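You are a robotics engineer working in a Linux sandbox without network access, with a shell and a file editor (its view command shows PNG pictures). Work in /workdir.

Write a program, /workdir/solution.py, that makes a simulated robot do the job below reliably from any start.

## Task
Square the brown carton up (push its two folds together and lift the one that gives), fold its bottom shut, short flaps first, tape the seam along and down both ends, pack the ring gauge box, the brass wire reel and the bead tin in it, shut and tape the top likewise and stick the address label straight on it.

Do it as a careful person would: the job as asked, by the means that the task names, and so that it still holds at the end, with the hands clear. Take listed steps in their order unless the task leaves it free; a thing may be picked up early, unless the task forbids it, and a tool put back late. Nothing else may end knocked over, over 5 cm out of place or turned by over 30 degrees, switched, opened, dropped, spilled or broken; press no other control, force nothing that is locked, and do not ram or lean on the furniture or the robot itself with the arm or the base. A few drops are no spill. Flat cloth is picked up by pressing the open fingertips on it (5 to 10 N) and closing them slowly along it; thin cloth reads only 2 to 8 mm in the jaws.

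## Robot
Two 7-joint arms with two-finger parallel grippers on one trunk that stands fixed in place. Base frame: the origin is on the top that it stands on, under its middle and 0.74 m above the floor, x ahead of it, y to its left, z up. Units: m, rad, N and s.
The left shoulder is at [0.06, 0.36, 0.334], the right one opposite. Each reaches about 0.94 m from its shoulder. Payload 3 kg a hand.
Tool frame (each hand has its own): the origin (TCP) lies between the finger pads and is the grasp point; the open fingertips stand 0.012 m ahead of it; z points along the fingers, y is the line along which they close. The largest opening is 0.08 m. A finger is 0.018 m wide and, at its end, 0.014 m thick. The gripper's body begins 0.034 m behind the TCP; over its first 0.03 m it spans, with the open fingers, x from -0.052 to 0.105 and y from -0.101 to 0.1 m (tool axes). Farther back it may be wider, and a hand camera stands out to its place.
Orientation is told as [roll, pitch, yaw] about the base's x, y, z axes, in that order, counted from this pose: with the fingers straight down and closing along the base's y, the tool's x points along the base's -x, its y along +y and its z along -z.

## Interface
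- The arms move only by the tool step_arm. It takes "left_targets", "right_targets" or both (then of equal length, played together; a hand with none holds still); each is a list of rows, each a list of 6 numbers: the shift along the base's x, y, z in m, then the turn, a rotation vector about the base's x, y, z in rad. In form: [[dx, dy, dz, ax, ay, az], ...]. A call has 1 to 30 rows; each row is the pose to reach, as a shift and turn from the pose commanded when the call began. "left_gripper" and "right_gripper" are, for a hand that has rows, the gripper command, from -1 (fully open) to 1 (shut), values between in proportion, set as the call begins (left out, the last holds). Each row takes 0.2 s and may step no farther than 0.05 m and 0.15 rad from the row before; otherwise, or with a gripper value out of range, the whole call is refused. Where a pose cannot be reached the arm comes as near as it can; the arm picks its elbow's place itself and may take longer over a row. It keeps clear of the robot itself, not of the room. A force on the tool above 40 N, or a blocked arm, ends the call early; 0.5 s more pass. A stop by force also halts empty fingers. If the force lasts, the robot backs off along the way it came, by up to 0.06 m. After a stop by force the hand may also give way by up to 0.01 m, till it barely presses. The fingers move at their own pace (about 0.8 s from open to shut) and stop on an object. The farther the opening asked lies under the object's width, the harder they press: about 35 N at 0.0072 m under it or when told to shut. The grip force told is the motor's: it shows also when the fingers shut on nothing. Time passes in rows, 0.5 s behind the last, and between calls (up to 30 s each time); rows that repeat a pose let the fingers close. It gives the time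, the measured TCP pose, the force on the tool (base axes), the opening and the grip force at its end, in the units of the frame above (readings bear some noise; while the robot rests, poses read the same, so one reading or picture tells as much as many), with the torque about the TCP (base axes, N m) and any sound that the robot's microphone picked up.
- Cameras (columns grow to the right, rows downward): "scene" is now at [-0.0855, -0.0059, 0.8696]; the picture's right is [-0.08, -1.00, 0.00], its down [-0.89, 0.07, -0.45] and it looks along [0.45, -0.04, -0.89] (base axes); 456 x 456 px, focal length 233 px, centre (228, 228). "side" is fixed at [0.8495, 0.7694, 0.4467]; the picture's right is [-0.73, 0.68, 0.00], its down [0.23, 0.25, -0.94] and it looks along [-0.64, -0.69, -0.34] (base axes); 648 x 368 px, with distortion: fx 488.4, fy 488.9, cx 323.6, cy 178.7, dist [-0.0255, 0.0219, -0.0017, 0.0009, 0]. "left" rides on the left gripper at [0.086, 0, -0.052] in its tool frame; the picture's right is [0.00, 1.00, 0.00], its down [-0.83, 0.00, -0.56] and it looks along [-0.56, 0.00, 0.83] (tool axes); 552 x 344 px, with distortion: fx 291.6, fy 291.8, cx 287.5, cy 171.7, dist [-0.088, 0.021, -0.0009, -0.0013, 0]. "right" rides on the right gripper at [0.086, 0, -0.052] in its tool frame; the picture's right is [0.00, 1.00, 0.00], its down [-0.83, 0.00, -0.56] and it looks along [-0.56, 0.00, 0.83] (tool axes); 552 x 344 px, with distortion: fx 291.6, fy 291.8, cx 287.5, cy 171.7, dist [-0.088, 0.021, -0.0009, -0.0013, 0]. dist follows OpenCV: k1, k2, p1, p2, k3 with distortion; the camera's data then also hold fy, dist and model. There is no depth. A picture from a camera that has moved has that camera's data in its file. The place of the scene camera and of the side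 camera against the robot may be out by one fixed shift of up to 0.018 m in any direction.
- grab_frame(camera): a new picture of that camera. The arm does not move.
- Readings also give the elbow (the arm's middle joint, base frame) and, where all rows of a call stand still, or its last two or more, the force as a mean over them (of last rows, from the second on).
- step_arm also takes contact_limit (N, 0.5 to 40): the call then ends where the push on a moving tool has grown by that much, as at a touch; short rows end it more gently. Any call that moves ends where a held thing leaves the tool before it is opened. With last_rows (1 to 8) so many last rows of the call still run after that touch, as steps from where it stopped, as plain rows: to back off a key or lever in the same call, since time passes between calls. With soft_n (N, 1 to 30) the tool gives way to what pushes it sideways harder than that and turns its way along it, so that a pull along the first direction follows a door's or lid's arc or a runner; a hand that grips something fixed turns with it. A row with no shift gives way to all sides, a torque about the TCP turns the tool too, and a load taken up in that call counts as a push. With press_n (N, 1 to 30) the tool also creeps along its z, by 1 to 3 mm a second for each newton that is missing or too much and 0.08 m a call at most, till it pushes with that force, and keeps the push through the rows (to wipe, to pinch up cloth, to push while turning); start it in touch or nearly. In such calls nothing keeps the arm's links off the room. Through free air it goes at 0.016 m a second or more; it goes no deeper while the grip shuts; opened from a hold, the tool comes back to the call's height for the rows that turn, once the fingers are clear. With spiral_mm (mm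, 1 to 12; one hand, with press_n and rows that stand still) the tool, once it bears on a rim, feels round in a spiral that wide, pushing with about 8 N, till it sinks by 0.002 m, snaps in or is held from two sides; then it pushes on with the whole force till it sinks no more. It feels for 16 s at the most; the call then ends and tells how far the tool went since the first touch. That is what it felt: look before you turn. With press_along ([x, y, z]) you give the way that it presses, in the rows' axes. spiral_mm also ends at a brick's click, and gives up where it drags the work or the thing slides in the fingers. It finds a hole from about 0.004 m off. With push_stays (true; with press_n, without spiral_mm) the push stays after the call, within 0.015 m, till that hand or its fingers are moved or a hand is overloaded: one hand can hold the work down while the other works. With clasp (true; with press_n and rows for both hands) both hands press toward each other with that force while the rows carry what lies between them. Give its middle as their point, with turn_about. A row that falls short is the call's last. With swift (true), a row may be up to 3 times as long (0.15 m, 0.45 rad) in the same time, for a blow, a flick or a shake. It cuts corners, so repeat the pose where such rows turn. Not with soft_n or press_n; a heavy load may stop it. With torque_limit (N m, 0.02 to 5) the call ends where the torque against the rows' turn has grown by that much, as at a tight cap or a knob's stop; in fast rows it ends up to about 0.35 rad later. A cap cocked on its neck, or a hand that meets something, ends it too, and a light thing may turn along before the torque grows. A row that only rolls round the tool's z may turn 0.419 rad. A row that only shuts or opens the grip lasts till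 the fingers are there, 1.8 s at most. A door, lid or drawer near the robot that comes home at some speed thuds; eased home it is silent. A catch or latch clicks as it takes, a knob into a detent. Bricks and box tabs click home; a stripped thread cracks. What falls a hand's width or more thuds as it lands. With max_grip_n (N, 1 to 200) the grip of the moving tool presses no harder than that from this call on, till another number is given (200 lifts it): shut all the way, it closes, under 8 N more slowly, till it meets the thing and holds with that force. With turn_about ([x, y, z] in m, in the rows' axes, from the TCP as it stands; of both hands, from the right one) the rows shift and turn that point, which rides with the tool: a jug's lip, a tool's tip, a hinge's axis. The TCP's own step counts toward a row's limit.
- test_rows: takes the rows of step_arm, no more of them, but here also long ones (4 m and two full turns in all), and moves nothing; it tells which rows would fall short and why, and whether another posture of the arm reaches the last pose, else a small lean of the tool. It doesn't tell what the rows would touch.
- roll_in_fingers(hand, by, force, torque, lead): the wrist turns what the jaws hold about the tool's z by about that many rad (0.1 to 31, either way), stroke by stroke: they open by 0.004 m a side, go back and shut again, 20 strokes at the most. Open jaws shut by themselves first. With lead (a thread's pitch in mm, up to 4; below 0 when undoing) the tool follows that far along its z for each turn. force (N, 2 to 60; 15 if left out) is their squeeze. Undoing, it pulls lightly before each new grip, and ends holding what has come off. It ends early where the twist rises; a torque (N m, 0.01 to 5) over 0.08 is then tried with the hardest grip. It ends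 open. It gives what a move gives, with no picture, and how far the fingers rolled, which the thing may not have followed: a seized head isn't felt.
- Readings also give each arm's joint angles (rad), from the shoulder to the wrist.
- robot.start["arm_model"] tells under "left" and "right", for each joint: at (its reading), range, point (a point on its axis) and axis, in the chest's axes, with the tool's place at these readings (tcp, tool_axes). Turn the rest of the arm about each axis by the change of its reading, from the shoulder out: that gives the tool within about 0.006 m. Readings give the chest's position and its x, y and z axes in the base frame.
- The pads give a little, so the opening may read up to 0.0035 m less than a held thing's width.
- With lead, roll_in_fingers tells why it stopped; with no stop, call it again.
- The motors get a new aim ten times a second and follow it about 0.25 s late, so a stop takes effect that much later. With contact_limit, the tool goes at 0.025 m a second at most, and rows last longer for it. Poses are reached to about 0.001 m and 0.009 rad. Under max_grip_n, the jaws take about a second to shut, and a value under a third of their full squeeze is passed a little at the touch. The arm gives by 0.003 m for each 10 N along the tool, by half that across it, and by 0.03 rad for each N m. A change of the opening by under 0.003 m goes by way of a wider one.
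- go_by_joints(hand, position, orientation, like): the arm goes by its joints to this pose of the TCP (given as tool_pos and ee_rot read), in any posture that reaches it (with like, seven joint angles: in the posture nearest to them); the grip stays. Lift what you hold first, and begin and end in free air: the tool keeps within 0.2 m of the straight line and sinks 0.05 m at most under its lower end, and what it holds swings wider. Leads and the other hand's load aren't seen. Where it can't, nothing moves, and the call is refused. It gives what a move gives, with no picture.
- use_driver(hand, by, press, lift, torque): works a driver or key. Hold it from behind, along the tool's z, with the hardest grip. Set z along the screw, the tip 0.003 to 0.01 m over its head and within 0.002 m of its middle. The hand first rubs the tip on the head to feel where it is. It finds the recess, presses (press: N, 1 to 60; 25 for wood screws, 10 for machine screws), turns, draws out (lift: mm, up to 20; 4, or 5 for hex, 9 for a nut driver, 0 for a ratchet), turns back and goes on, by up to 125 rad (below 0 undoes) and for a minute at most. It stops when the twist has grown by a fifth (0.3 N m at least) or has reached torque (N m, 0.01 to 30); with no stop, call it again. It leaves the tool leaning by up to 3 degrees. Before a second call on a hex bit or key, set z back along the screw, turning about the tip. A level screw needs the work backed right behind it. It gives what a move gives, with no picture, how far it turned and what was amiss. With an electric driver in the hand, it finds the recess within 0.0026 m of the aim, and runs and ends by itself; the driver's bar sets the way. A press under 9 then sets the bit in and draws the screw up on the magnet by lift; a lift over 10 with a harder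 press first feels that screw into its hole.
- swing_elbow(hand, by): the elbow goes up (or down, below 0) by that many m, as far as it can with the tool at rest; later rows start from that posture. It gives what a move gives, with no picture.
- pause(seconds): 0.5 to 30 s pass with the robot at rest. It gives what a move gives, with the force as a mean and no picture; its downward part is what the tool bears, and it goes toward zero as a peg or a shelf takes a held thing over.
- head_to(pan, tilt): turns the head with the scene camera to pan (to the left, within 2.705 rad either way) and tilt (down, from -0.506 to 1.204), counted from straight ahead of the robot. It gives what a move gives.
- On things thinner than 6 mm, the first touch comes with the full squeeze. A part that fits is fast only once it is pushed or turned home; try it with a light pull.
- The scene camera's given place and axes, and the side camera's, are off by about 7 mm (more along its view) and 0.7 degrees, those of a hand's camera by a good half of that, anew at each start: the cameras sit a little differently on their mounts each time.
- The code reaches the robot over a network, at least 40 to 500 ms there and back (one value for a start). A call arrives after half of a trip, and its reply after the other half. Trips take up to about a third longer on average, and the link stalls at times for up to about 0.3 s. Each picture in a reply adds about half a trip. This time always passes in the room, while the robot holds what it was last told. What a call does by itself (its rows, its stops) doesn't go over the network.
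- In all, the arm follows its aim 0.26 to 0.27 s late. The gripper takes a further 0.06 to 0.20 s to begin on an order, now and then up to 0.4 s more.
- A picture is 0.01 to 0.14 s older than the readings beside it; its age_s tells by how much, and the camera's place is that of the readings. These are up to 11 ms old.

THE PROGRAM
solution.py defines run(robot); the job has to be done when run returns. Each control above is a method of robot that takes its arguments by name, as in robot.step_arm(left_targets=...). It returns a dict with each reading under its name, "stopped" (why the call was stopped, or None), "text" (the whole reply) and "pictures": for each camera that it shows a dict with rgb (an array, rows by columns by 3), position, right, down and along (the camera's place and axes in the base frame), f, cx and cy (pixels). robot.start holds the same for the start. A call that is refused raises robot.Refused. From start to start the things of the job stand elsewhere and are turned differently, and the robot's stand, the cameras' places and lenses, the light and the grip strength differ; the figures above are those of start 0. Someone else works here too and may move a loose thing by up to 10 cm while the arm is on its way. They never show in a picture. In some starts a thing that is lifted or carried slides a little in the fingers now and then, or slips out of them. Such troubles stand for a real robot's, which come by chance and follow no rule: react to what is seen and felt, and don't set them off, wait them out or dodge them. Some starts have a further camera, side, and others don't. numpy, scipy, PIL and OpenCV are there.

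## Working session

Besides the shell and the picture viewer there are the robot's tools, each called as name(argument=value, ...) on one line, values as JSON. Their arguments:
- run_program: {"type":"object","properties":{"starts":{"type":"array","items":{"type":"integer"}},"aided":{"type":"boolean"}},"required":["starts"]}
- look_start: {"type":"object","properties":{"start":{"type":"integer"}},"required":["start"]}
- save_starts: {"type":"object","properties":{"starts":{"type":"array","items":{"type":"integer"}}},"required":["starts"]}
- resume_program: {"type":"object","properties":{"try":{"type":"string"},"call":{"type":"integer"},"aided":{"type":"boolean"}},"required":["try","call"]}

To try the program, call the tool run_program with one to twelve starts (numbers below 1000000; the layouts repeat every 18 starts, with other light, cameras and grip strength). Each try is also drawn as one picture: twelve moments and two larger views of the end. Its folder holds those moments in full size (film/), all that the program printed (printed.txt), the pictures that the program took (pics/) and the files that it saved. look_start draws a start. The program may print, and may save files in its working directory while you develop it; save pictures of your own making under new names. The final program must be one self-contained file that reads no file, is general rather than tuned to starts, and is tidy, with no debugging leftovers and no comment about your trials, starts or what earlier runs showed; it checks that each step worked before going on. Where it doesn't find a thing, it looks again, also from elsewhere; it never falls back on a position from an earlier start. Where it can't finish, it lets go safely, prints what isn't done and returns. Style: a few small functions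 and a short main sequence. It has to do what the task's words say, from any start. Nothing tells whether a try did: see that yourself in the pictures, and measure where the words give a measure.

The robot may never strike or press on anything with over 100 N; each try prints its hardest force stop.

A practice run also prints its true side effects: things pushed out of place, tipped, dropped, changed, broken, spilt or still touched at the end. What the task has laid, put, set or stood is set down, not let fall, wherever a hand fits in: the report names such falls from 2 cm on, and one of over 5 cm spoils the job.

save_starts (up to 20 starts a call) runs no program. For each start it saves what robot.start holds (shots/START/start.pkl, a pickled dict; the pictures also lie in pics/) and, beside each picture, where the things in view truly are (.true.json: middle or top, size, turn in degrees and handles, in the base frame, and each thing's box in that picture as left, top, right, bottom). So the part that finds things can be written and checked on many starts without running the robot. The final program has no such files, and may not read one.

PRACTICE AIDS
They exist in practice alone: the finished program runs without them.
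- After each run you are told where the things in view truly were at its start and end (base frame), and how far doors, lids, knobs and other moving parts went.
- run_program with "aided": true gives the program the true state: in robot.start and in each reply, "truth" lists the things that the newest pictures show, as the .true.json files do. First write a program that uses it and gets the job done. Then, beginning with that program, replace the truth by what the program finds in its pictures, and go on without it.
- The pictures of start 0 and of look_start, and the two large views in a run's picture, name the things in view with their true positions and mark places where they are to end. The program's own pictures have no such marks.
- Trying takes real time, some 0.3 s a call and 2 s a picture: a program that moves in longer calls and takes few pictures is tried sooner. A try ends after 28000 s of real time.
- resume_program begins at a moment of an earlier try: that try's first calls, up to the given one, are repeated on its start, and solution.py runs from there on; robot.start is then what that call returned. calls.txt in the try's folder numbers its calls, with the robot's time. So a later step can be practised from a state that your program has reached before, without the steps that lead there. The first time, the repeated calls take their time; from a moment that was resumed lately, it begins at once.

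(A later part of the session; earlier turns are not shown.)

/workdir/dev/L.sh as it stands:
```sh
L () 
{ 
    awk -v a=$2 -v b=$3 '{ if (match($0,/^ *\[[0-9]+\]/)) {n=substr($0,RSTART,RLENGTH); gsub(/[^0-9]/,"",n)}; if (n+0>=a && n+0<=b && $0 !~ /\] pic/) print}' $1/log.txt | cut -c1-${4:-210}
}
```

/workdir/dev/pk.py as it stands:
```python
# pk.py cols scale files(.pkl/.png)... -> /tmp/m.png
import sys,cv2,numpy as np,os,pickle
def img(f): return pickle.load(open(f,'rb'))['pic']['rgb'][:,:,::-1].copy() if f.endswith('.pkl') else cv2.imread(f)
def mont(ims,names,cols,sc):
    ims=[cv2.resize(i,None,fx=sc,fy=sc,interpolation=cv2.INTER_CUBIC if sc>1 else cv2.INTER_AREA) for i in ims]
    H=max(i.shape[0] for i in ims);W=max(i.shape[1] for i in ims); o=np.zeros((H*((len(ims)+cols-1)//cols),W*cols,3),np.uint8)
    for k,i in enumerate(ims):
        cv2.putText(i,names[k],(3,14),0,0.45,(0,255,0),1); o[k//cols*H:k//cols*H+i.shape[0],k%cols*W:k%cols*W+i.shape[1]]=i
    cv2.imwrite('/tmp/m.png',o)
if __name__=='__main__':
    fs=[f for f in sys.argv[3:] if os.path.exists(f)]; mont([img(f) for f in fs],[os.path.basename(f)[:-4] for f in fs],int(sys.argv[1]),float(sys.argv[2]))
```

View /workdir/runs/042_start54/film.png

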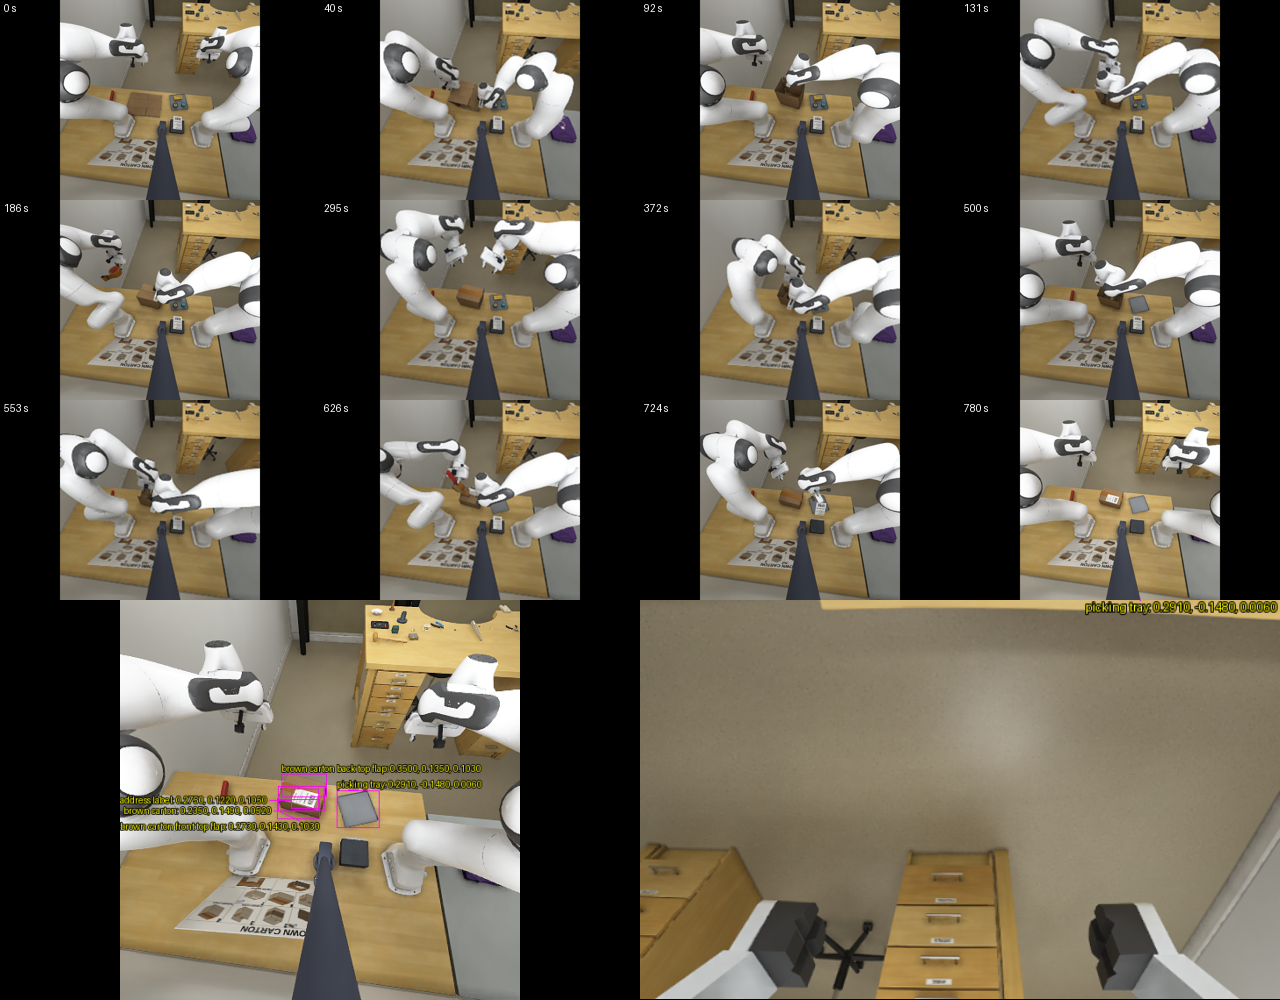

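```bash
cd /workdir/runs; . ../dev/L.sh; echo 55; L 042_start55 264 282 200; echo 63; L 042_start63 5 20 150; echo 65; L 042_start65 128 141 200; echo 67; L 042_start67 178 194 220
```

```text
55
   fit look_at_carton  [0.3086, 0.1379, 0.0] yaw -9.8 shear 1.3 score 0.50
   [266] look_at_carton backb=90 backt=90 backW=92 frontb=90 frontt=90 leftb=90 leftt=90 leftW=88 rightt=90 rightW=88 box[0.329,0.13,0.019]/171/0 tin[0.355,0.129,0.048]/107/0 reel[0.297,0.138,0.047]/1
[267] st2 L p=[0.3985 0.2354 0.2353] F=[0.0 -0.1 0.0] T=[0.0 0.0 0.0] o=0.0002 q=[0.2 0.2 -0.1 2.2 0.4 1.9 -0.5]  
-- take_label
[268] st7 R p=[0.2097 -0.1297 0.2225] F=[-0.2 0.7 0.3] T=[0.0 -0.0 0.0] o=0.08 q=[0.3 0.0 0.3 2.5 0.5 1.7 0.3]  
   fit glance address label [0.0785, -0.1289, 0.075] yaw -0.2 shear -0.0 score 0.94
[270] st24 R p=[0.1683 -0.1268 0.0905] F=[0.7 0.7 0.9] T=[0.0 0.0 0.0] o=0.0403 q=[0.5 0.4 0.5 2.5 0.1 1.3 -0.9]  
[271] st6 R p=[0.1268 -0.1281 0.0894] F=[-0.4 -0.3 0.7] T=[0.0 0.0 0.0] o=0.0403 q=[0.5 0.3 0.5 2.6 0.2 1.3 -0.9]  
[272] st5 R p=[0.1271 -0.128 0.0935] F=[-0.3 -1.0 17.8] T=[0.0 0.6 0.0] o=0.0031 q=[0.5 0.3 0.5 2.6 0.2 1.3 -0.9]  
[273] st15 R p=[0.1543 -0.1285 0.1337] F=[1.2 0.8 0.0] T=[-0.0 0.0 0.0] o=0.0002 q=[0.5 0.2 0.5 2.6 0.2 1.4 -0.9]  
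[274] st6 R p=[0.1996 -0.1309 0.2369] F=[-0.7 0.0 -1.0] T=[0.0 0.0 -0.0] o=0.0002 q=[0.4 -0.0 0.5 2.4 0.2 1.7 -1.0]  
   [275] take_label backb=90 backt=90 backW=92 frontt=90 leftt=90 leftW=88 rightt=90 rightW=88 box[0.329,0.13,0.019]/171/0 tin[0.355,0.129,0.048]/107/0 reel[0.297,0.138,0.047]/122/0 tin/107 ([0.235, 0
[276] st30 R p=[0.2499 0.0324 0.2561] F=[-0.7 0.1 0.5] T=[0.0 -0.0 0.0] o=0.0002 q=[0.4 -0.2 0.5 2.6 1.1 1.1 -0.3]  
[277] st12 R p=[0.2698 0.1093 0.2047] F=[-0.2 0.3 1.5] T=[0.0 0.0 -0.0] o=0.0002 q=[0.4 0.1 0.5 2.4 1.5 0.9 -0.4]  
[278] st11 R p=[0.267 0.0907 0.1716] F=[0.8 -0.1 -1.5] T=[-0.0 0.0 0.0] o=0.0002 q=[0.4 0.2 0.5 2.5 1.5 0.9 -0.5]  
[279] st6 R p=[0.2657 0.0827 0.1501] F=[-1.0 0.6 -0.4] T=[0.0 -0.0 0.0] o=0.0002 q=[0.4 0.2 0.5 2.5 1.5 0.8 -0.6]  
[280] st17 L p=[0.2781 0.1614 0.1822] F=[-0.1 -0.3 0.5] T=[-0.0 0.0 -0.0] o=0.0013 q=[0.5 -0.3 0.1 2.8 0.5 1.1 -1.5] stopped in row 17 (left hand): passed its limit at 40 N 
   [282] final backb=90 backt=90 backW=92 frontb=90 frontt=90 leftb=90 leftt=90 leftW=88 rightt=90 rightW=88 box[0.329,0.13,0.019]/170/0 tin[0.355,0.128,0.048]/107/0 reel[0.297,0.138,0.047]/122/0 labe
63
   fit best_place flat carton [0.325, 0.0581, 0.0] yaw 13.5 shear -0.0 score 0.57
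   fit best_place flat carton [0.3046, 0.1355, 0.0] yaw -181.6 shear -0.0 score 0.21
   fit best_place tape gun [0.0873, 0.5318, 0.029] yaw 11.6 shear -0.0 score 0.89
   fit best_place tape gun [0.1987, -0.1442, 0.029] yaw 40.7 shear 0.0 score 0.12
   fit best_place address label [0.0892, -0.1265, 0.075] yaw -74.5 shear 0.0 score 0.30
   fit best_place address label [0.0781, -0.1676, 0.075] yaw 18.4 shear -0.0 score 0.98
   fit best_place tray [0.2785, -0.1074, 0.012] yaw -93.7 shear 0.0 score 0.46
   fit best_place tray [0.2748, -0.1337, 0.012] yaw -184.2 shear 0.0 score 0.74
   fit survey tray [0.4242, 0.0, 0.0] yaw -0.1 shear -0.0 score 0.36
== square_up
-- drag_to_edge
[6] st3 L p=[0.378 0.2315 0.2955] F=[-0.1 1.2 -0.3] T=[0.0 0.0 0.0] o=0.0801 q=[0.1 -0.1 0.1 2.3 0.2 1.7 0.2]  
   fit glance flat carton [0.3245, 0.0587, 0.0] yaw 13.7 shear -0.0 score 0.58
[8] st24 L p=[0.4799 0.4013 0.331] F=[1.0 -0.5 -0.6] T=[-0.0 0.0 0.0] o=0.0801 q=[-0.0 -0.4 -0.1 2.5 -0.0 1.0 -0.1]  
[8] st24 R p=[0.2907 0.1941 0.0425] F=[-0.1 -0.4 0.5] T=[0.0 -0.0 0.0] o=0.0798 q=[0.8 0.7 0.3 2.0 -0.4 0.6 -0.4]  
[9] st4 R p=[0.2921 0.1941 0.0248] F=[-1.9 -1.1 2.9] T=[-0.0 0.0 0.0] o=0.0798 q=[0.9 0.7 0.3 2.0 -0.4 0.5 -0.4]  
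[10] st14 R p=[0.3291 0.1778 0.0245] F=[-5.0 1.9 15.3] T=[0.2 0.2 0.3] o=0.0798 q=[0.9 0.7 0.2 2.0 -0.3 0.5 -0.1]  
[11] st14 R p=[0.4502 -0.1536 0.297] F=[-0.4 -0.2 -0.7] T=[0.0 0.0 -0.0] o=0.0798 q=[0.4 -0.3 0.1 2.5 0.0 1.0 -0.3]  
[12] st6 L p=[0.4305 0.2115 0.2969] F=[0.7 -0.5 0.1] T=[0.0 -0.0 -0.0] o=0.0801 q=[0.1 0.1 0.1 2.1 0.2 1.7 0.2]  
   fit glance flat carton [0.3266, 0.0397, 0.0] yaw -0.8 shear 0.0 score 0.61
[14] st13 L p=[0.4808 0.3988 0.3298] F=[-0.3 -0.3 -0.5] T=[0.0 -0.0 -0.0] o=0.0801 q=[-0.0 -0.4 -0.1 2.5 -0.0 1.1 -0.1]  
[14] st13 R p=[0.3296 0.1795 0.0422] F=[-0.1 0.4 -0.5] T=[0.0 0.0 0.0] o=0.0798 q=[0.8 0.7 0.3 2.0 -0.3 0.5 -0.2]  
[15] st4 R p=[0.3284 0.1797 0.0247] F=[-0.3 -1.7 4.5] T=[-0.0 -0.1 0.0] o=0.0798 q=[0.9 0.7 0.2 2.0 -0.3 0.5 -0.2]  
[16] st9 R p=[0.3313 0.177 0.0244] F=[-2.0 1.4 14.0] T=[0.2 0.2 0.4] o=0.0798 q=[0.9 0.7 0.2 2.0 -0.3 0.5 -0.2]  
[17] st14 R p=[0.4484 -0.1547 0.2966] F=[-0.5 -0.1 0.9] T=[0.0 -0.0 0.0] o=0.0798 q=[0.4 -0.3 0.1 2.5 0.0 1.0 -0.3]  
[18] st6 L p=[0.4314 0.2117 0.2961] F=[-0.3 -0.3 0.0] T=[0.0 0.0 -0.0] o=0.0801 q=[0.1 0.1 0.1 2.1 0.2 1.7 0.2]  
   fit glance flat carton [0.3227, 0.0388, 0.0] yaw -3.7 shear -0.0 score 0.60
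[20] st13 L p=[0.4792 0.3995 0.331] F=[0.7 0.0 0.3] T=[0.0 -0.0 -0.0] o=0.0801 q=[-0.0 -0.4 -0.1 2.5 -0.0 1.1 -0.1]  
[20] st13 R p=[0.3328 0.1794 0.0432] F=[0.5 -0.1 0.2] T=[0.0 0.0 0.0] o=0.0798 q=[0.8 0.6 0.2 2.0 -0.3 0.5 -0.2]  
65
[128] st17 L p=[0.4792 0.3595 0.3299] F=[-0.3 0.0 0.4] T=[0.0 0.0 -0.0] o=0.0802 q=[-2.4 0.5 2.4 2.5 -0.4 1.1 0.3]  
[129] go0 L p=[0.4797 0.3598 0.3303] F=[-0.4 -0.1 -0.4] T=[0.0 0.0 -0.0] o=0.0802 q=[-0.1 -0.4 0.1 2.5 0.0 1.0 -0.0]  
-- raise_up
[130] st11 R p=[0.4244 0.0464 0.2361] F=[-1.1 -0.5 0.3] T=[-0.0 0.0 0.0] o=0.03 q=[0.6 0.7 -0.2 1.6 1.1 2.1 -0.9]  
[131] go0 R p=[0.4237 0.0457 0.1957] F=[0.0 -0.4 0.3] T=[-0.0 0.0 0.0] o=0.03 q=[0.6 0.8 -0.2 1.6 1.1 2.1 -1.0]  
[132] st6 R p=[0.3769 0.0637 0.156] F=[-0.4 -0.1 0.0] T=[0.0 0.0 0.0] o=0.03 q=[0.7 0.8 -0.1 1.7 1.1 2.0 -1.1]  
[133] st5 R p=[0.3771 0.0637 0.156] F=[-0.4 -0.1 0.3] T=[0.0 -0.1 -0.0] o=0.0031 q=[0.7 0.8 -0.1 1.7 1.1 2.0 -1.1]  
-- stand_up
[134] st22 R p=[0.1984 0.1022 0.1852] F=[-1.3 0.5 4.3] T=[-0.2 -0.0 -0.0] o=0.0031 q=[1.1 -0.0 0.1 2.6 0.0 0.4 -0.1]  
[135] st7 R p=[0.1986 0.1019 0.1728] F=[-0.6 1.7 4.7] T=[0.0 -0.2 0.0] o=0.0031 q=[1.1 0.0 0.1 2.6 0.0 0.4 -0.1]  
   [136] stand_up backb=77 backt=8 backW=90 frontb=78 frontt=9 leftb=89 leftt=-0 leftW=90 rightt=0 rightW=90 tin/148 ([0.219, 0.149, 0.054], 78.0, 80) ([0.3, 0.132, 0.024], 78.0)
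-- splay_front_flap
[137] st8 R p=[0.1985 0.1022 0.1694] F=[-4.7 -2.5 15.2] T=[0.0 -0.0 0.1] o=0.0031 q=[1.1 0.0 0.1 2.6 0.0 0.4 -0.1]  
[138] st22 L p=[0.4392 0.2681 0.3016] F=[-0.6 0.2 -0.1] T=[-0.0 0.0 -0.0] o=0.0399 q=[0.5 -0.4 -0.2 2.6 -0.1 1.1 -2.4]  
[139] st9 L p=[0.3489 0.1671 0.2248] F=[-0.5 -0.3 -1.4] T=[0.0 -0.0 -0.0] o=0.0399 q=[0.7 -0.4 -0.1 2.8 -0.0 0.9 -2.7]  
[140] st28 L p=[0.3788 0.1598 0.19] F=[-0.5 -0.5 4.2] T=[0.0 0.0 -0.0] o=0.0399 q=[0.7 -0.2 -0.2 2.7 -0.0 0.7 -2.8] stopped in row 11 (left hand): passed its limit at 45 N 
67
[178] st25 R p=[0.282 0.1205 0.1701] F=[0.5 0.7 0.1] T=[0.0 -0.0 -0.0] o=0.0454 q=[0.7 0.2 0.5 2.3 -0.7 0.8 -1.2]  
[179] st19 R p=[0.2865 0.1214 0.0798] F=[0.0 -0.2 -0.5] T=[-0.0 0.0 0.0] o=0.0454 q=[0.7 0.5 0.4 2.2 -0.9 0.7 -1.0]  
[180] st11 R p=[0.2838 0.1215 0.0638] F=[-0.5 0.2 1.7] T=[-0.0 -0.0 -0.0] o=0.0454 q=[0.8 0.5 0.4 2.2 -0.9 0.7 -1.0] stopped in row 10 (right hand): changed by as much as was asked 
[181] st5 R p=[0.2838 0.1215 0.0638] F=[0.1 -0.1 0.2] T=[-0.0 -0.0 0.0] o=0.0617 q=[0.8 0.5 0.4 2.2 -0.9 0.7 -1.0]  
[182] st10 R p=[0.283 0.1196 0.2421] F=[0.8 -0.2 -0.5] T=[-0.0 0.0 0.0] o=0.0617 q=[0.6 0.1 0.6 2.2 -0.5 0.9 -1.4]  
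   [183] stow backb=90 backt=-76 backW=92 frontt=-0 leftb=90 leftt=-0 leftW=88 rightb=90 rightt=1 rightW=88 box[0.249,0.129,0.019]/169/0 tin[0.28,0.122,0.048]/107/0 tin/107 ([0.162, 0.15, 0.052], 78.0, 90) ([0.237, 0.133
-- pick
[184] st30 R p=[0.3014 -0.1243 0.3012] F=[0.2 0.3 0.1] T=[0.0 -0.0 -0.0] o=0.08 q=[0.3 -0.2 0.3 2.4 0.4 1.6 0.2]  
[185] st2 R p=[0.3023 -0.1413 0.3068] F=[-0.7 -0.8 -0.5] T=[-0.0 -0.0 0.0] o=0.08 q=[0.2 -0.2 0.3 2.4 0.4 1.7 0.4]  
   fit glance brass wire reel [0.1338, -0.1739, 0.017] yaw -0.0 shear 0.0 score 0.85
[187] st15 R p=[0.1672 -0.1397 0.095] F=[-0.1 -0.1 -0.1] T=[-0.0 0.0 -0.0] o=0.08 q=[0.5 0.0 0.5 2.8 0.2 1.0 0.1]  
   fit glance brass wire reel [0.1335, -0.1731, 0.017] yaw -12.3 shear 0.0 score 0.78
[189] st2 R p=[0.1505 -0.1548 0.0602] F=[-0.3 1.0 -0.3] T=[0.0 -0.0 0.0] o=0.066 q=[0.5 0.1 0.5 2.8 0.1 0.8 0.2]  
[190] st10 R p=[0.1344 -0.1738 0.0294] F=[0.5 -0.1 -0.6] T=[-0.0 0.0 0.0] o=0.066 q=[0.5 0.2 0.5 2.9 0.1 0.7 0.2]  
[191] st5 R p=[0.1335 -0.1739 0.0296] F=[0.1 -0.7 -0.2] T=[0.0 -0.0 -0.0] o=0.0486 q=[0.5 0.2 0.5 2.9 0.1 0.7 0.2]  
[192] st7 R p=[0.2055 -0.1536 0.2315] F=[0.3 0.3 0.0] T=[0.0 -0.0 -0.0] o=0.0 q=[0.4 -0.4 0.5 2.7 0.2 1.5 -0.0] stopped in row 7 (right hand): the held thing left the tool 
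   [194] final backt=-76 backW=92 frontt=-0 leftb=90 leftt=-0 leftW=88 rightt=1 rightW=88 box[0.249,0.129,0.019]/169/0 tin[0.28,0.122,0.048]/107/0 tin/107 ([0.162, 0.15, 0.052], 78.0, 90) ([0.237, 0.133, 0.008], 78.0)
```

```bash
cd /workdir/runs; . ../dev/L.sh; for r in 54 67; do grep -o "^ *\[[0-9]*\] [a-z_]* .*tin/[-0-9]*" 042_start$r/log.txt | awk '{print $1,$2,$NF}' | tr '\n' ' '; echo; done; echo 65; L 042_start65 80 103 170 | sed 's/q=\[[^]]*\]//'; python ../dev/pk.py 3 0.8 042_start{54,65,67}/p1[01][0-9]_turn_over_left.pkl 042_start{54,65,67}/p1[01][0-9]_turn_over_right.pkl 042_start{54,55,66}/p26*_stick_label_left.pkl 042_start{54,55,66}/p26[0-5]_stick_label_right.pkl
```

```text
[14] drag_to_edge tin/-79 [22] squeeze tin/-79 [33] open_fully tin/-79 [36] stand_up tin/-79 [44] look_at_carton tin/-79 [47] fold_short_flaps tin/-79 [62] fold_long_flaps tin/-79 [73] fetch_gun tin/-79 [95] tape_seam tin/-79 [109] look_at_carton tin/-79 [122] lay_down tin/-72 [131] stand_up tin/-72 [138] splay_front_flap tin/-72 [147] look_at_carton tin/-72 [162] stow tin/-72 [177] stow tin/32 [192] stow tin/32 [198] look_at_carton tin/32 [201] fold_short_flaps tin/33 [217] fold_long_flaps tin/34 [228] fetch_gun tin/34 [250] tape_seam tin/34 [264] look_at_carton tin/34 [273] take_label tin/34 [297] final tin/34 
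[20] drag_to_edge tin/-18 [28] squeeze tin/-18 [39] open_fully tin/-18 [42] stand_up tin/-18 [50] look_at_carton tin/-18 [53] fold_short_flaps tin/-18 [68] fold_long_flaps tin/-18 [79] fetch_gun tin/-18 [101] tape_seam tin/-18 [114] look_at_carton tin/-18 [127] lay_down tin/-15 [136] stand_up tin/-15 [143] splay_front_flap tin/-15 [152] look_at_carton tin/-15 [168] stow tin/-15 [183] stow tin/107 [194] final tin/107 
65
[80] st24 L p=[0.4513 0.4326 0.3427] F=[-0.8 0.3 -4.0] T=[-0.1 0.2 0.0] o=0.022   
[81] st13 L p=[0.3406 0.4028 0.2488] F=[0.0 -0.1 -3.4] T=[0.1 -0.0 -0.0] o=0.022   
[82] st18 L p=[0.3351 0.3817 0.2495] F=[-0.3 1.5 -4.4] T=[0.3 -0.1 0.0] o=0.022  stopped in row 15 (left hand): changed by as much as wa
[83] st17 L p=[0.3348 0.3742 0.3078] F=[1.8 6.2 -3.6] T=[1.0 -0.2 0.1] o=0.0221   
[84] st13 L p=[0.3323 0.3655 0.324] F=[0.2 0.2 -4.9] T=[0.1 -0.0 0.0] o=0.0219   
[85] st6 L p=[0.3329 0.3657 0.319] F=[0.4 0.8 1.6] T=[-0.5 0.0 -0.0] o=0.0219   
[86] st30 L p=[0.3127 0.2696 0.3396] F=[0.6 0.8 8.6] T=[-1.0 0.4 -0.1] o=0.0245   
[87] st7 L p=[0.3103 0.2553 0.3483] F=[0.1 1.3 6.3] T=[-0.9 0.2 -0.0] o=0.0239   
-- hold_back_flap
[88] st16 R p=[0.2421 0.0384 0.2378] F=[-0.2 -0.2 -0.2] T=[0.0 0.0 0.0] o=0.0801   
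[89] go0 R p=[0.2431 0.0402 0.2392] F=[0.3 0.2 -0.9] T=[0.0 -0.0 -0.0] o=0.0801   
[90] st5 R p=[0.2168 0.1163 0.2001] F=[6.0 -0.7 5.6] T=[0.1 0.3 -0.3] o=0.08   
[91] st10 R p=[0.2173 0.1159 0.1912] F=[7.2 -7.4 19.5] T=[-0.0 0.5 -0.2] o=0.08   
[92] st30 L p=[0.2837 0.1346 0.377] F=[1.4 -0.6 7.5] T=[-0.4 0.1 -0.0] o=0.0224   
[93] st16 L p=[0.2712 0.0728 0.3745] F=[-0.1 1.4 0.8] T=[0.1 0.0 0.0] o=0.022   
[94] st30 L p=[0.2432 -0.0483 0.3472] F=[0.4 -0.2 -1.5] T=[0.1 -0.0 -0.0] o=0.022   
[95] st15 L p=[0.2323 -0.1059 0.3113] F=[-0.4 -1.6 -3.7] T=[-0.4 0.1 0.0] o=0.022   
[96] st14 L p=[0.2289 -0.1217 0.3072] F=[0.3 1.0 -3.0] T=[-0.3 0.0 0.0] o=0.022   
[97] st19 L p=[0.2327 -0.1017 0.2464] F=[-1.2 -5.6 -3.1] T=[-0.9 0.2 0.0] o=0.022   
[98] st23 L p=[0.2463 -0.0405 0.2967] F=[-0.6 -5.9 1.1] T=[-0.4 0.1 -0.0] o=0.022   
[99] st4 L p=[0.2399 -0.0707 0.2949] F=[0.5 0.3 -4.6] T=[-0.2 0.1 0.0] o=0.022   
[100] st17 L p=[0.4323 0.363 0.4043] F=[-0.5 0.1 -4.3] T=[-0.1 -0.0 -0.0] o=0.0217   
   [101] tape_seam backb=57 backW=93 frontb=90 frontt=-1 leftb=90 leftt=-0 leftW=87 rightb=90 rightW=87 tin/148 ([0.29, 0.139, 0.126], 78.0, 92) ([0.214, 0.155, 0.169], 7
[102] st13 R p=[0.4242 -0.1562 0.326] F=[0.0 0.1 -0.2] T=[0.0 0.0 0.0] o=0.0801   
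-- return_gun
[103] st28 L p=[0.5442 0.4947 0.2297] F=[-0.7 0.7 -4.7] T=[-0.1 -0.3 -0.0] o=0.0217   
```

View /tmp/m.png

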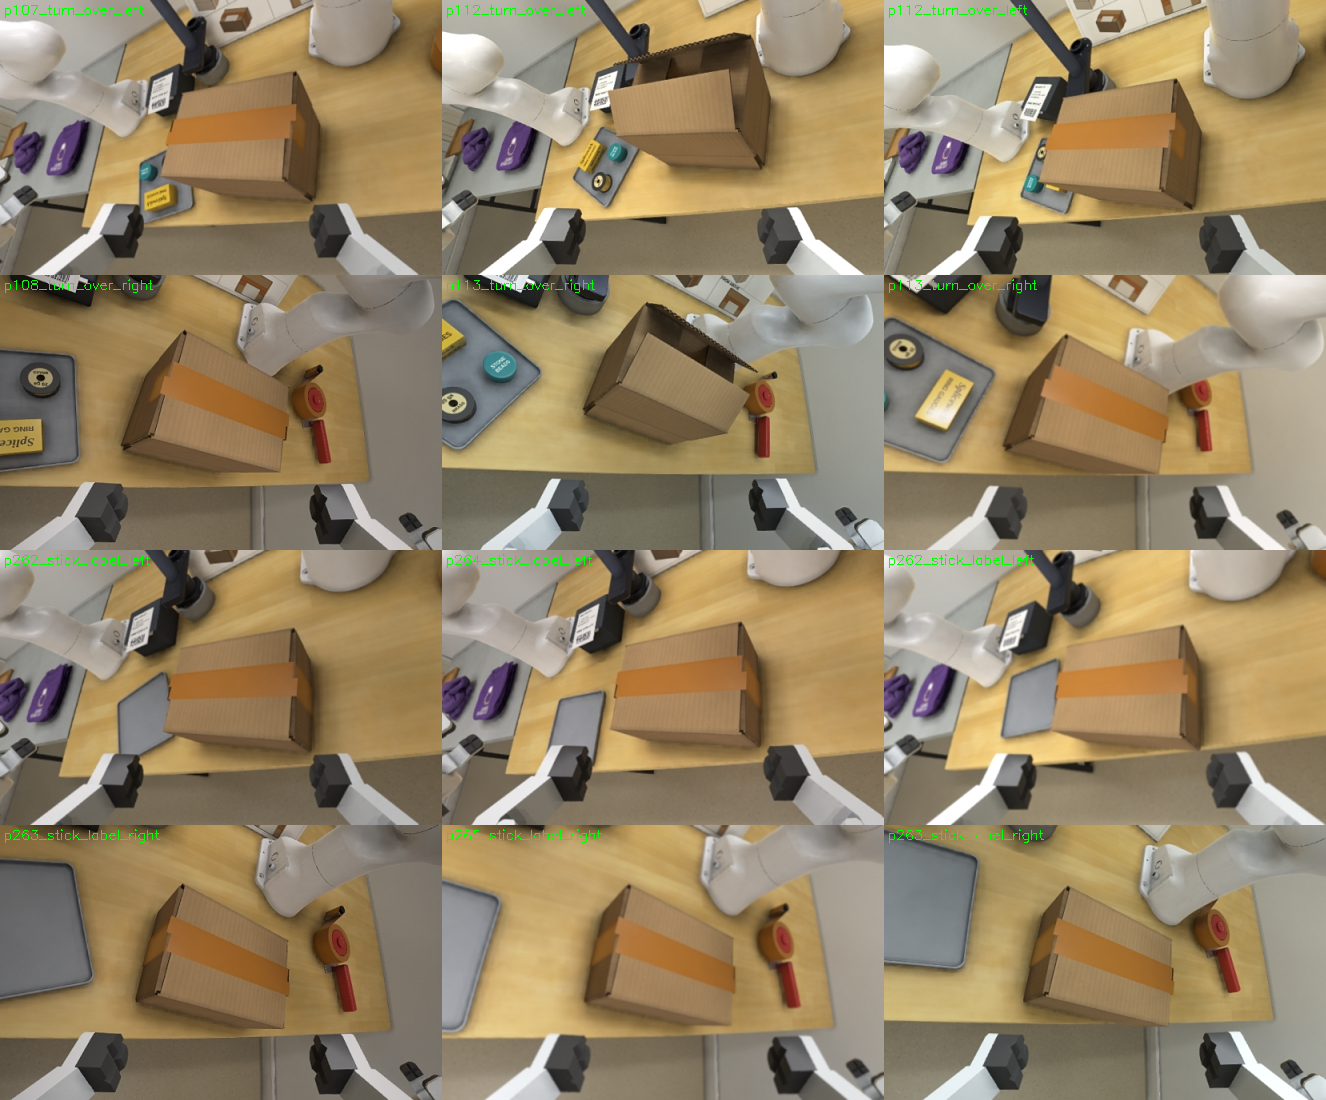

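```bash
cd /workdir/runs; . ../dev/L.sh; L 042_start65 66 80 170 | sed 's/q=\[[^]]*\]//'; for r in 54 66; do echo $r;  L 042_start$r 66 96 170 | sed 's/q=\[[^]]*\]//' | grep -v " R p="; done
```

```text
[66] st8 R p=[0.2686 0.0605 0.1906] F=[-3.2 -6.3 19.1] T=[-0.2 0.2 -0.0] o=0.0159   
[67] st3 L p=[0.3521 0.2135 0.2716] F=[0.4 -0.7 -0.2] T=[0.0 0.0 -0.0] o=0.0498   
   [68] fold_long_flaps backb=54 backt=8 backW=92 frontb=90 frontt=-11 leftb=90 leftt=0 leftW=88 rightb=90 rightW=88 tin/148 ([0.331, 0.12, 0.125], 81.0, 90) ([0.255, 0.1
-- fetch_gun
[69] st16 L p=[0.5005 0.3991 0.3607] F=[-0.6 -0.2 -0.9] T=[0.0 0.0 -0.0] o=0.0799   
[70] st15 L p=[0.48 0.3597 0.329] F=[0.2 0.2 -0.7] T=[0.0 0.0 0.0] o=0.0799   
[71] go0 L p=[0.4797 0.3597 0.3297] F=[0.4 -1.3 -0.5] T=[-0.0 0.0 0.0] o=0.0799   
[72] st8 L p=[0.2916 0.6148 0.2921] F=[0.2 0.3 0.3] T=[0.0 0.0 0.0] o=0.0799   
   fit glance tape gun [0.0369, 0.6399, 0.029] yaw -9.4 shear -0.0 score 0.82
[74] st8 L p=[0.2338 0.5831 0.0653] F=[-1.4 -0.5 0.3] T=[0.0 0.0 -0.0] o=0.0799   
[75] st3 L p=[0.2161 0.5839 0.0286] F=[-0.4 -0.4 0.4] T=[0.0 0.0 0.0] o=0.0799   
[76] st5 L p=[0.2162 0.5838 0.0287] F=[-0.2 0.4 0.5] T=[0.2 0.3 -0.1] o=0.022   
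[77] st12 L p=[0.5481 0.4998 0.2195] F=[0.9 0.3 -3.7] T=[0.0 -0.3 -0.0] o=0.022   
[78] go0 L p=[0.55 0.4995 0.2205] F=[0.2 0.6 -4.7] T=[0.0 -0.3 0.0] o=0.022   
   [79] fetch_gun backb=54 backW=92 frontb=90 frontt=-11 leftb=90 leftt=0 leftW=88 rightb=90 rightW=88 tin/148 ([0.331, 0.121, 0.125], 81.0, 90) ([0.255, 0.132, 0.17], 81
-- tape_seam
[80] st24 L p=[0.4513 0.4326 0.3427] F=[-0.8 0.3 -4.0] T=[-0.1 0.2 0.0] o=0.022   
54
[66] st8 L p=[0.3093 0.5828 0.3016] F=[0.3 -0.2 -0.6] T=[-0.0 -0.0 0.0] o=0.08   
   fit glance tape gun [0.0654, 0.5569, 0.029] yaw 9.7 shear -0.0 score 0.83
[68] st8 L p=[0.2708 0.5655 0.0663] F=[-0.8 -0.5 0.1] T=[-0.0 -0.0 0.0] o=0.08   
[69] st3 L p=[0.2525 0.5641 0.0284] F=[0.6 -0.2 0.3] T=[0.0 -0.0 0.0] o=0.08   
[70] st5 L p=[0.2525 0.5639 0.0286] F=[-0.2 -1.3 0.9] T=[-0.1 -0.2 0.0] o=0.0218   
[71] st11 L p=[0.5498 0.4988 0.22] F=[-0.3 -0.3 -3.8] T=[0.0 -0.3 -0.0] o=0.0218   
[72] go0 L p=[0.5504 0.5007 0.2202] F=[-0.8 -1.2 -4.0] T=[-0.0 -0.3 -0.0] o=0.0218   
   [73] fetch_gun backb=90 backt=-0 backW=93 frontb=90 frontt=4 leftb=90 leftt=0 leftW=87 rightb=90 tin/-79 ([0.381, 0.121, 0.126], 80.0, 90) ([0.305, 0.134, 0.171], 80.0
-- tape_seam
[74] st24 L p=[0.4573 0.4326 0.343] F=[0.3 -1.2 -3.8] T=[-0.1 0.1 -0.0] o=0.0218   
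[75] st13 L p=[0.3654 0.4062 0.2494] F=[0.4 0.3 -4.1] T=[0.1 0.0 0.0] o=0.0218   
[76] st18 L p=[0.3607 0.387 0.2492] F=[-0.1 1.7 -3.9] T=[0.2 -0.0 -0.0] o=0.0218  stopped in row 12 (left hand): changed by as much as w
[77] st17 L p=[0.3584 0.3799 0.3082] F=[1.3 7.0 -4.9] T=[1.0 -0.2 0.1] o=0.0221   heard: rip rip
[78] st13 L p=[0.3568 0.3709 0.324] F=[0.7 -0.2 -3.6] T=[0.1 0.0 0.0] o=0.0216   
[79] st6 L p=[0.3562 0.371 0.3172] F=[-0.1 0.4 1.3] T=[-0.5 0.2 -0.0] o=0.0216   heard: rip
[80] st30 L p=[0.3368 0.2727 0.3397] F=[0.6 1.5 8.6] T=[-1.0 0.3 0.0] o=0.0239   heard: rip rip rip rip
[81] st7 L p=[0.3336 0.2585 0.3476] F=[-0.3 1.5 7.2] T=[-0.8 0.3 -0.0] o=0.0238   heard: rip
-- hold_back_flap
[86] st30 L p=[0.3075 0.1387 0.3746] F=[0.7 -0.2 7.1] T=[-0.3 0.1 0.0] o=0.0226   heard: rip rip
[87] st16 L p=[0.2939 0.0745 0.3722] F=[-0.9 0.2 -0.1] T=[0.0 -0.0 0.0] o=0.0218   heard: rip
[88] st30 L p=[0.2681 -0.0437 0.3454] F=[0.6 -0.5 -0.7] T=[0.0 -0.0 -0.0] o=0.0218   heard: rip rip rip
[89] st15 L p=[0.2558 -0.0997 0.3209] F=[0.8 0.3 -4.4] T=[-0.3 0.0 -0.0] o=0.0218   heard: rip
[90] st12 L p=[0.2527 -0.1161 0.3066] F=[-0.7 -0.4 -3.4] T=[-0.3 0.0 0.0] o=0.0218   
[91] st19 L p=[0.2564 -0.0994 0.2469] F=[-2.0 -6.7 -3.4] T=[-1.1 0.2 0.0] o=0.0219   heard: rip rip
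[92] st23 L p=[0.2685 -0.0396 0.2965] F=[-1.2 -6.5 1.8] T=[-0.6 0.1 0.0] o=0.022   
[93] st3 L p=[0.2638 -0.0675 0.294] F=[-0.4 -0.5 -4.2] T=[-0.2 0.1 -0.0] o=0.022   
[94] st17 L p=[0.4555 0.3654 0.4042] F=[0.2 0.1 -3.7] T=[-0.1 0.0 0.0] o=0.022   heard: snap
   [95] tape_seam backb=90 backt=3 backW=93 frontb=90 leftb=90 leftt=0 leftW=87 rightb=90 rightW=87 tin/-79 ([0.376, 0.124, 0.127], 81.0, 90) ([0.3, 0.137, 0.171], 81.0)
-- return_gun
66
[66] st8 L p=[0.2824 0.5768 0.2853] F=[0.5 -0.2 -0.2] T=[0.0 0.0 -0.0] o=0.0799   
   fit glance tape gun [0.0006, 0.5314, 0.029] yaw 18.4 shear -0.0 score 0.82
[68] st10 L p=[0.2028 0.5718 0.0655] F=[0.4 -0.6 -0.4] T=[0.0 0.0 -0.0] o=0.0799   
[69] st3 L p=[0.1848 0.5659 0.0296] F=[-0.3 -0.3 0.0] T=[0.0 -0.0 0.0] o=0.0799   
[70] st5 L p=[0.1847 0.566 0.03] F=[0.0 -0.6 1.1] T=[-0.0 -0.2 -0.0] o=0.0219   
[71] st13 L p=[0.5519 0.5013 0.2194] F=[-0.3 -0.4 -4.6] T=[-0.0 -0.3 -0.0] o=0.0219   
[72] go0 L p=[0.5497 0.4996 0.2202] F=[0.0 0.4 -4.4] T=[-0.0 -0.3 0.0] o=0.0219   
   [73] fetch_gun backb=90 backt=2 backW=93 frontb=90 frontt=2 leftb=90 leftt=0 leftW=87 rightb=90 tin/2 ([0.348, 0.128, 0.126], 82.0, 90) ([0.272, 0.139, 0.171], 82.0)
-- tape_seam
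[74] st24 L p=[0.4514 0.4326 0.3432] F=[-0.4 -0.2 -3.9] T=[-0.1 0.1 0.0] o=0.0219   
[75] st13 L p=[0.336 0.404 0.25] F=[-0.1 0.0 -4.6] T=[0.1 -0.0 0.0] o=0.0219   
[76] st18 L p=[0.3327 0.3921 0.2497] F=[0.4 1.3 -4.1] T=[0.3 -0.1 0.0] o=0.0219  stopped in row 9 (left hand): changed by as much as was
[77] st17 L p=[0.3331 0.3854 0.308] F=[0.7 7.1 -3.8] T=[1.0 -0.3 0.1] o=0.0219   
[78] st13 L p=[0.3295 0.3751 0.3237] F=[0.6 0.1 -4.3] T=[0.1 -0.0 0.0] o=0.0219   
[79] st6 L p=[0.3313 0.3758 0.3185] F=[0.7 2.0 1.5] T=[-0.4 0.0 -0.0] o=0.0219   
[80] st30 L p=[0.3099 0.2704 0.3471] F=[0.6 1.7 10.9] T=[-1.3 0.3 0.0] o=0.0229   heard: rip rip rip rip
[81] st6 L p=[0.3062 0.256 0.3534] F=[0.5 1.1 8.1] T=[-0.9 0.3 -0.1] o=0.0229   heard: rip
-- hold_back_flap
[86] st30 L p=[0.2807 0.1371 0.3774] F=[0.8 1.8 6.0] T=[0.1 0.0 0.0] o=0.0218   heard: rip rip
[87] st16 L p=[0.2682 0.0713 0.3748] F=[-0.3 -0.4 -0.5] T=[-0.0 -0.0 -0.0] o=0.0218   heard: rip
[88] st30 L p=[0.2438 -0.0428 0.348] F=[-0.2 -0.5 -0.3] T=[0.0 -0.1 -0.1] o=0.0218   heard: rip rip rip
[89] st15 L p=[0.2333 -0.0958 0.3231] F=[0.1 0.0 -1.8] T=[-0.1 0.0 0.0] o=0.0218   heard: rip
[90] st12 L p=[0.2289 -0.1128 0.3064] F=[-1.1 -0.4 -4.0] T=[-0.2 0.0 0.0] o=0.0218   
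[91] st19 L p=[0.2312 -0.1013 0.2459] F=[-1.3 -6.2 -2.9] T=[-1.1 0.2 0.0] o=0.0218   heard: rip rip
[92] st23 L p=[0.2451 -0.0411 0.2972] F=[-0.8 -6.8 1.2] T=[-0.5 0.2 0.0] o=0.0218   heard: snap
[93] st4 L p=[0.2389 -0.07 0.2948] F=[0.1 0.3 -4.5] T=[-0.2 0.0 -0.0] o=0.0218   
[94] st17 L p=[0.4251 0.3605 0.4073] F=[0.6 -0.2 -4.5] T=[-0.1 0.0 -0.0] o=0.0218   
   [95] tape_seam backb=90 backt=2 backW=93 frontb=90 leftb=90 leftt=0 leftW=87 rightb=90 rightW=87 tin/2 ([0.348, 0.129, 0.126], 82.0, 90) ([0.272, 0.14, 0.171], 82.0)
-- return_gun
```

```bash
cd /workdir/runs; . ../dev/L.sh; L 042_start65 47 68 200 | sed 's/q=\[[^]]*\]//; s/T=\[[^]]*\]//'; for r in 54 55 56 60 65 66 67; do echo == $r; grep -E "fit look_at_c|\] (look_at_carton|fold_|tape_seam)" 042_start$r/log.txt | sed -E 's/ *\[[0-9]+\] ([a-z_]+) .*\(\[([^]]*)\], ([-0-9.]+)\)$/\1 \2 \3/; s/ *fit look_at_carton *//; s/shear.*//' | tr '\n' '|' | sed 's/look_at_carton/L/g; s/fold_short_flaps/S/g; s/fold_long_flaps/F/g; s/tape_seam/T/g; s/, / /g; s/ 0\.\(0\|00.\|1[67].\)\([] ]\)/\2/g'; echo; done; for r in 54 55 56 60 65 66 67; do awk '/-- tape_seam/{on=1;s=""} /-- return_gun/{if(on)print s;on=0} on&&/ L p=/{n=gsub(/rip/,"rip"); m=gsub(/snap/,"snap"); s=s" "n(m?"S":"")}' 042_start$r/log.txt; done
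```

```text
[47] st11 L p=[0.4355 0.2475 0.3531] F=[1.0 -0.2 0.1]  o=0.0797   
[47] st11 R p=[0.3947 -0.0067 0.3608] F=[1.6 0.8 0.3]  o=0.0796   
   fit look_at_carton  [0.2832, 0.1339, 0.0] yaw -12.1 shear -1.0 score 0.57
   [50] look_at_carton backb=0 backW=91 frontb=0 frontt=0 leftb=1 leftt=0 leftW=89 rightb=0 rightt=0 rightW=89 tin/148 ([0.359, 0.118, 0.127], 78.0, 90) ([0.284, 0.134, 0.171], 78.0)
-- fold_short_flaps
[51] st30 L p=[0.2791 0.2058 0.2011] F=[0.3 5.6 4.4]  o=0.0001   
[51] st30 R p=[0.2495 0.0696 0.2017] F=[-0.3 -4.2 5.1]  o=0.0003   
[52] st25 L p=[0.3645 0.2343 0.3001] F=[-0.7 0.3 0.0]  o=0.0001   
[52] st25 R p=[0.3168 0.0101 0.3006] F=[-0.2 0.2 -0.5]  o=0.0003   
   [53] fold_short_flaps backb=0 backW=92 frontb=0 frontt=0 leftb=61 leftt=0 leftW=88 rightb=63 rightt=0 rightW=88 tin/148 ([0.357, 0.114, 0.127], 78.0, 90) ([0.282, 0.13, 0.171], 78.0)
-- fold_long_flaps
[54] st30 L p=[0.4623 0.1903 0.3326] F=[0.2 0.5 -0.4]  o=0.0496   
[54] st30 R p=[0.2603 0.1224 0.2912] F=[0.5 -0.4 -0.4]  o=0.0797   
[55] st4 L p=[0.4607 0.1646 0.3215] F=[0.9 0.3 0.0]  o=0.0496   
[55] st4 R p=[0.2505 0.1404 0.2852] F=[0.8 -0.3 -0.2]  o=0.0797   
[56] go0 L p=[0.4608 0.1648 0.3215] F=[0.0 0.8 0.1]  o=0.0496   
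[57] st13 L p=[0.4015 0.1653 0.2415] F=[0.3 0.2 -0.1]  o=0.0496   
[57] st13 R p=[0.2508 0.1413 0.1859] F=[0.8 -1.0 3.4]  o=0.0793   
[58] st15 L p=[0.3421 0.1771 0.2335] F=[3.1 0.5 7.0]  o=0.0494   
[59] st6 R p=[0.2352 0.0717 0.2765] F=[-0.5 0.5 -0.2]  o=0.0796   
[60] st15 R p=[0.1462 0.0737 0.2974] F=[0.2 1.0 -0.7]  o=0.0158   
[61] go0 R p=[0.1479 0.0724 0.297] F=[-0.2 0.5 0.2]  o=0.0158   
[62] st11 L p=[0.3242 0.1808 0.2034] F=[3.4 -0.4 18.0]  o=0.0498   
[63] st8 L p=[0.3251 0.1812 0.2006] F=[1.3 0.5 22.0]  o=0.0497   
[64] st30 R p=[0.2269 0.0687 0.2129] F=[-2.6 -0.4 3.2]  o=0.016   
[65] st7 R p=[0.2686 0.0601 0.1961] F=[0.4 0.0 0.9]  o=0.0159   
[66] st8 R p=[0.2686 0.0605 0.1906] F=[-3.2 -6.3 19.1]  o=0.0159   
[67] st3 L p=[0.3521 0.2135 0.2716] F=[0.4 -0.7 -0.2]  o=0.0498   
   [68] fold_long_flaps backb=54 backt=8 backW=92 frontb=90 frontt=-11 leftb=90 leftt=0 leftW=88 rightb=90 rightW=88 tin/148 ([0.331, 0.12, 0.125], 81.0, 90) ([0.255, 0.131, 0.17], 81.0)
-- fetch_gun
== 54
[0.3068 0.137] yaw -12.1 |L 0.311 0.138 78.0|S 0.31 0.135 78.0|F 0.305 0.134 80.0|T 0.3 0.137 81.0|[0.3005 0.135] yaw -9.9 |L 0.3 0.135 81.0|[0.3099 0.1354] yaw -12.2 |L 0.31 0.134 78.0|[0.3096 0.1347] yaw -11.9 |L 0.31 0.134 78.0|S 0.309 0.134 79.0|F 0.31 0.134 80.0|T 0.311 0.136 80.0|[0.3108 0.1359] yaw -10.8 |L 0.311 0.136 80.0|
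== 55
[0.3056 0.1348] yaw -11.6 |L 0.31 0.134 78.0|S 0.306 0.13 78.0|F 0.304 0.131 80.0|T 0.303 0.134 80.0|[0.3009 0.1382] yaw -8.7 |L 0.302 0.133 80.0|[0.3104 0.136] yaw -11.7 |L 0.311 0.134 78.0|[0.3106 0.1357] yaw -11.7 |L 0.311 0.133 78.0|S 0.311 0.134 79.0|F 0.312 0.134 81.0|T 0.312 0.136 81.0|[0.3086 0.1379] yaw -9.8 |L 0.311 0.135 81.0|
== 56
[0.3072 0.135] yaw -11.9 |L 0.311 0.134 78.0|S 0.311 0.134 78.0|F 0.3 0.135 81.0|T 0.298 0.137 81.0|[0.2975 0.1391] yaw -7.6 |L 0.298 0.136 81.0|[0.3107 0.1358] yaw -12.1 |L 0.311 0.133 78.0|[0.3108 0.136] yaw -11.9 |L 0.311 0.133 78.0|S 0.311 0.133 79.0|F 0.311 0.133 80.0|T 0.311 0.135 80.0|[0.3114 0.1372] yaw -10.1 |L 0.311 0.134 80.0|
== 60
[0.3078 0.1382] yaw -11.6 |L 0.312 0.135 78.0|S 0.311 0.136 78.0|F 0.304 0.136 80.0|T 0.304 0.137 80.0|[0.3037 0.1397] yaw -9.2 |L 0.304 0.136 80.0|[0.3091 0.1382] yaw -11.8 |L 0.31 0.135 78.0|[0.3091 0.1382] yaw -11.8 |L 0.309 0.135 78.0|S 0.309 0.134 80.0|F 0.31 0.135 81.0|T 0.31 0.136 81.0|[0.308 0.1386] yaw -10.0 |L 0.309 0.136 81.0|
== 65
[0.2832 0.1339] yaw -12.1 |L 0.284 0.134 78.0|S 0.282 0.13 78.0|F 0.255 0.131 0.17 81.0|T 0.214 0.155 78.0|[0.2091 0.1543] yaw -12.1 |L 0.208 0.154 78.0|
== 66
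[0.2807 0.1341] yaw -11.7 |L 0.285 0.134 78.0|S 0.286 0.138 78.0|F 0.272 0.138 82.0|T 0.272 0.14 82.0|[0.2731 0.143] yaw -7.5 |L 0.272 0.139 82.0|[0.2822 0.1356] yaw -12.0 |L 0.282 0.135 78.0|[0.2822 0.1351] yaw -12.2 |L 0.282 0.134 78.0|S 0.282 0.133 78.0|F 0.283 0.135 80.0|T 0.283 0.136 80.0|[0.2833 0.1368] yaw -10.6 |L 0.283 0.136 80.0|
== 67
[0.2332 0.1292] yaw -12.9 |L 0.234 0.127 77.0|S 0.233 0.121 77.0|F 0.229 0.115 79.0|T 0.225 0.118 79.0|[0.2277 0.1196] yaw -9.8 |L 0.226 0.117 79.0|[0.2391 0.1342] yaw -12.7 |L 0.237 0.133 78.0|awk: cmd. line:1: error: attempt to use non-function `n' in function call
awk: cmd. line:1: error: attempt to use non-function `n' in function call
awk: cmd. line:1: error: attempt to use non-function `n' in function call
awk: cmd. line:1: error: attempt to use non-function `n' in function call
awk: cmd. line:1: error: attempt to use non-function `n' in function call
awk: cmd. line:1: error: attempt to use non-function `n' in function call
awk: cmd. line:1: error: attempt to use non-function `n' in function call
```

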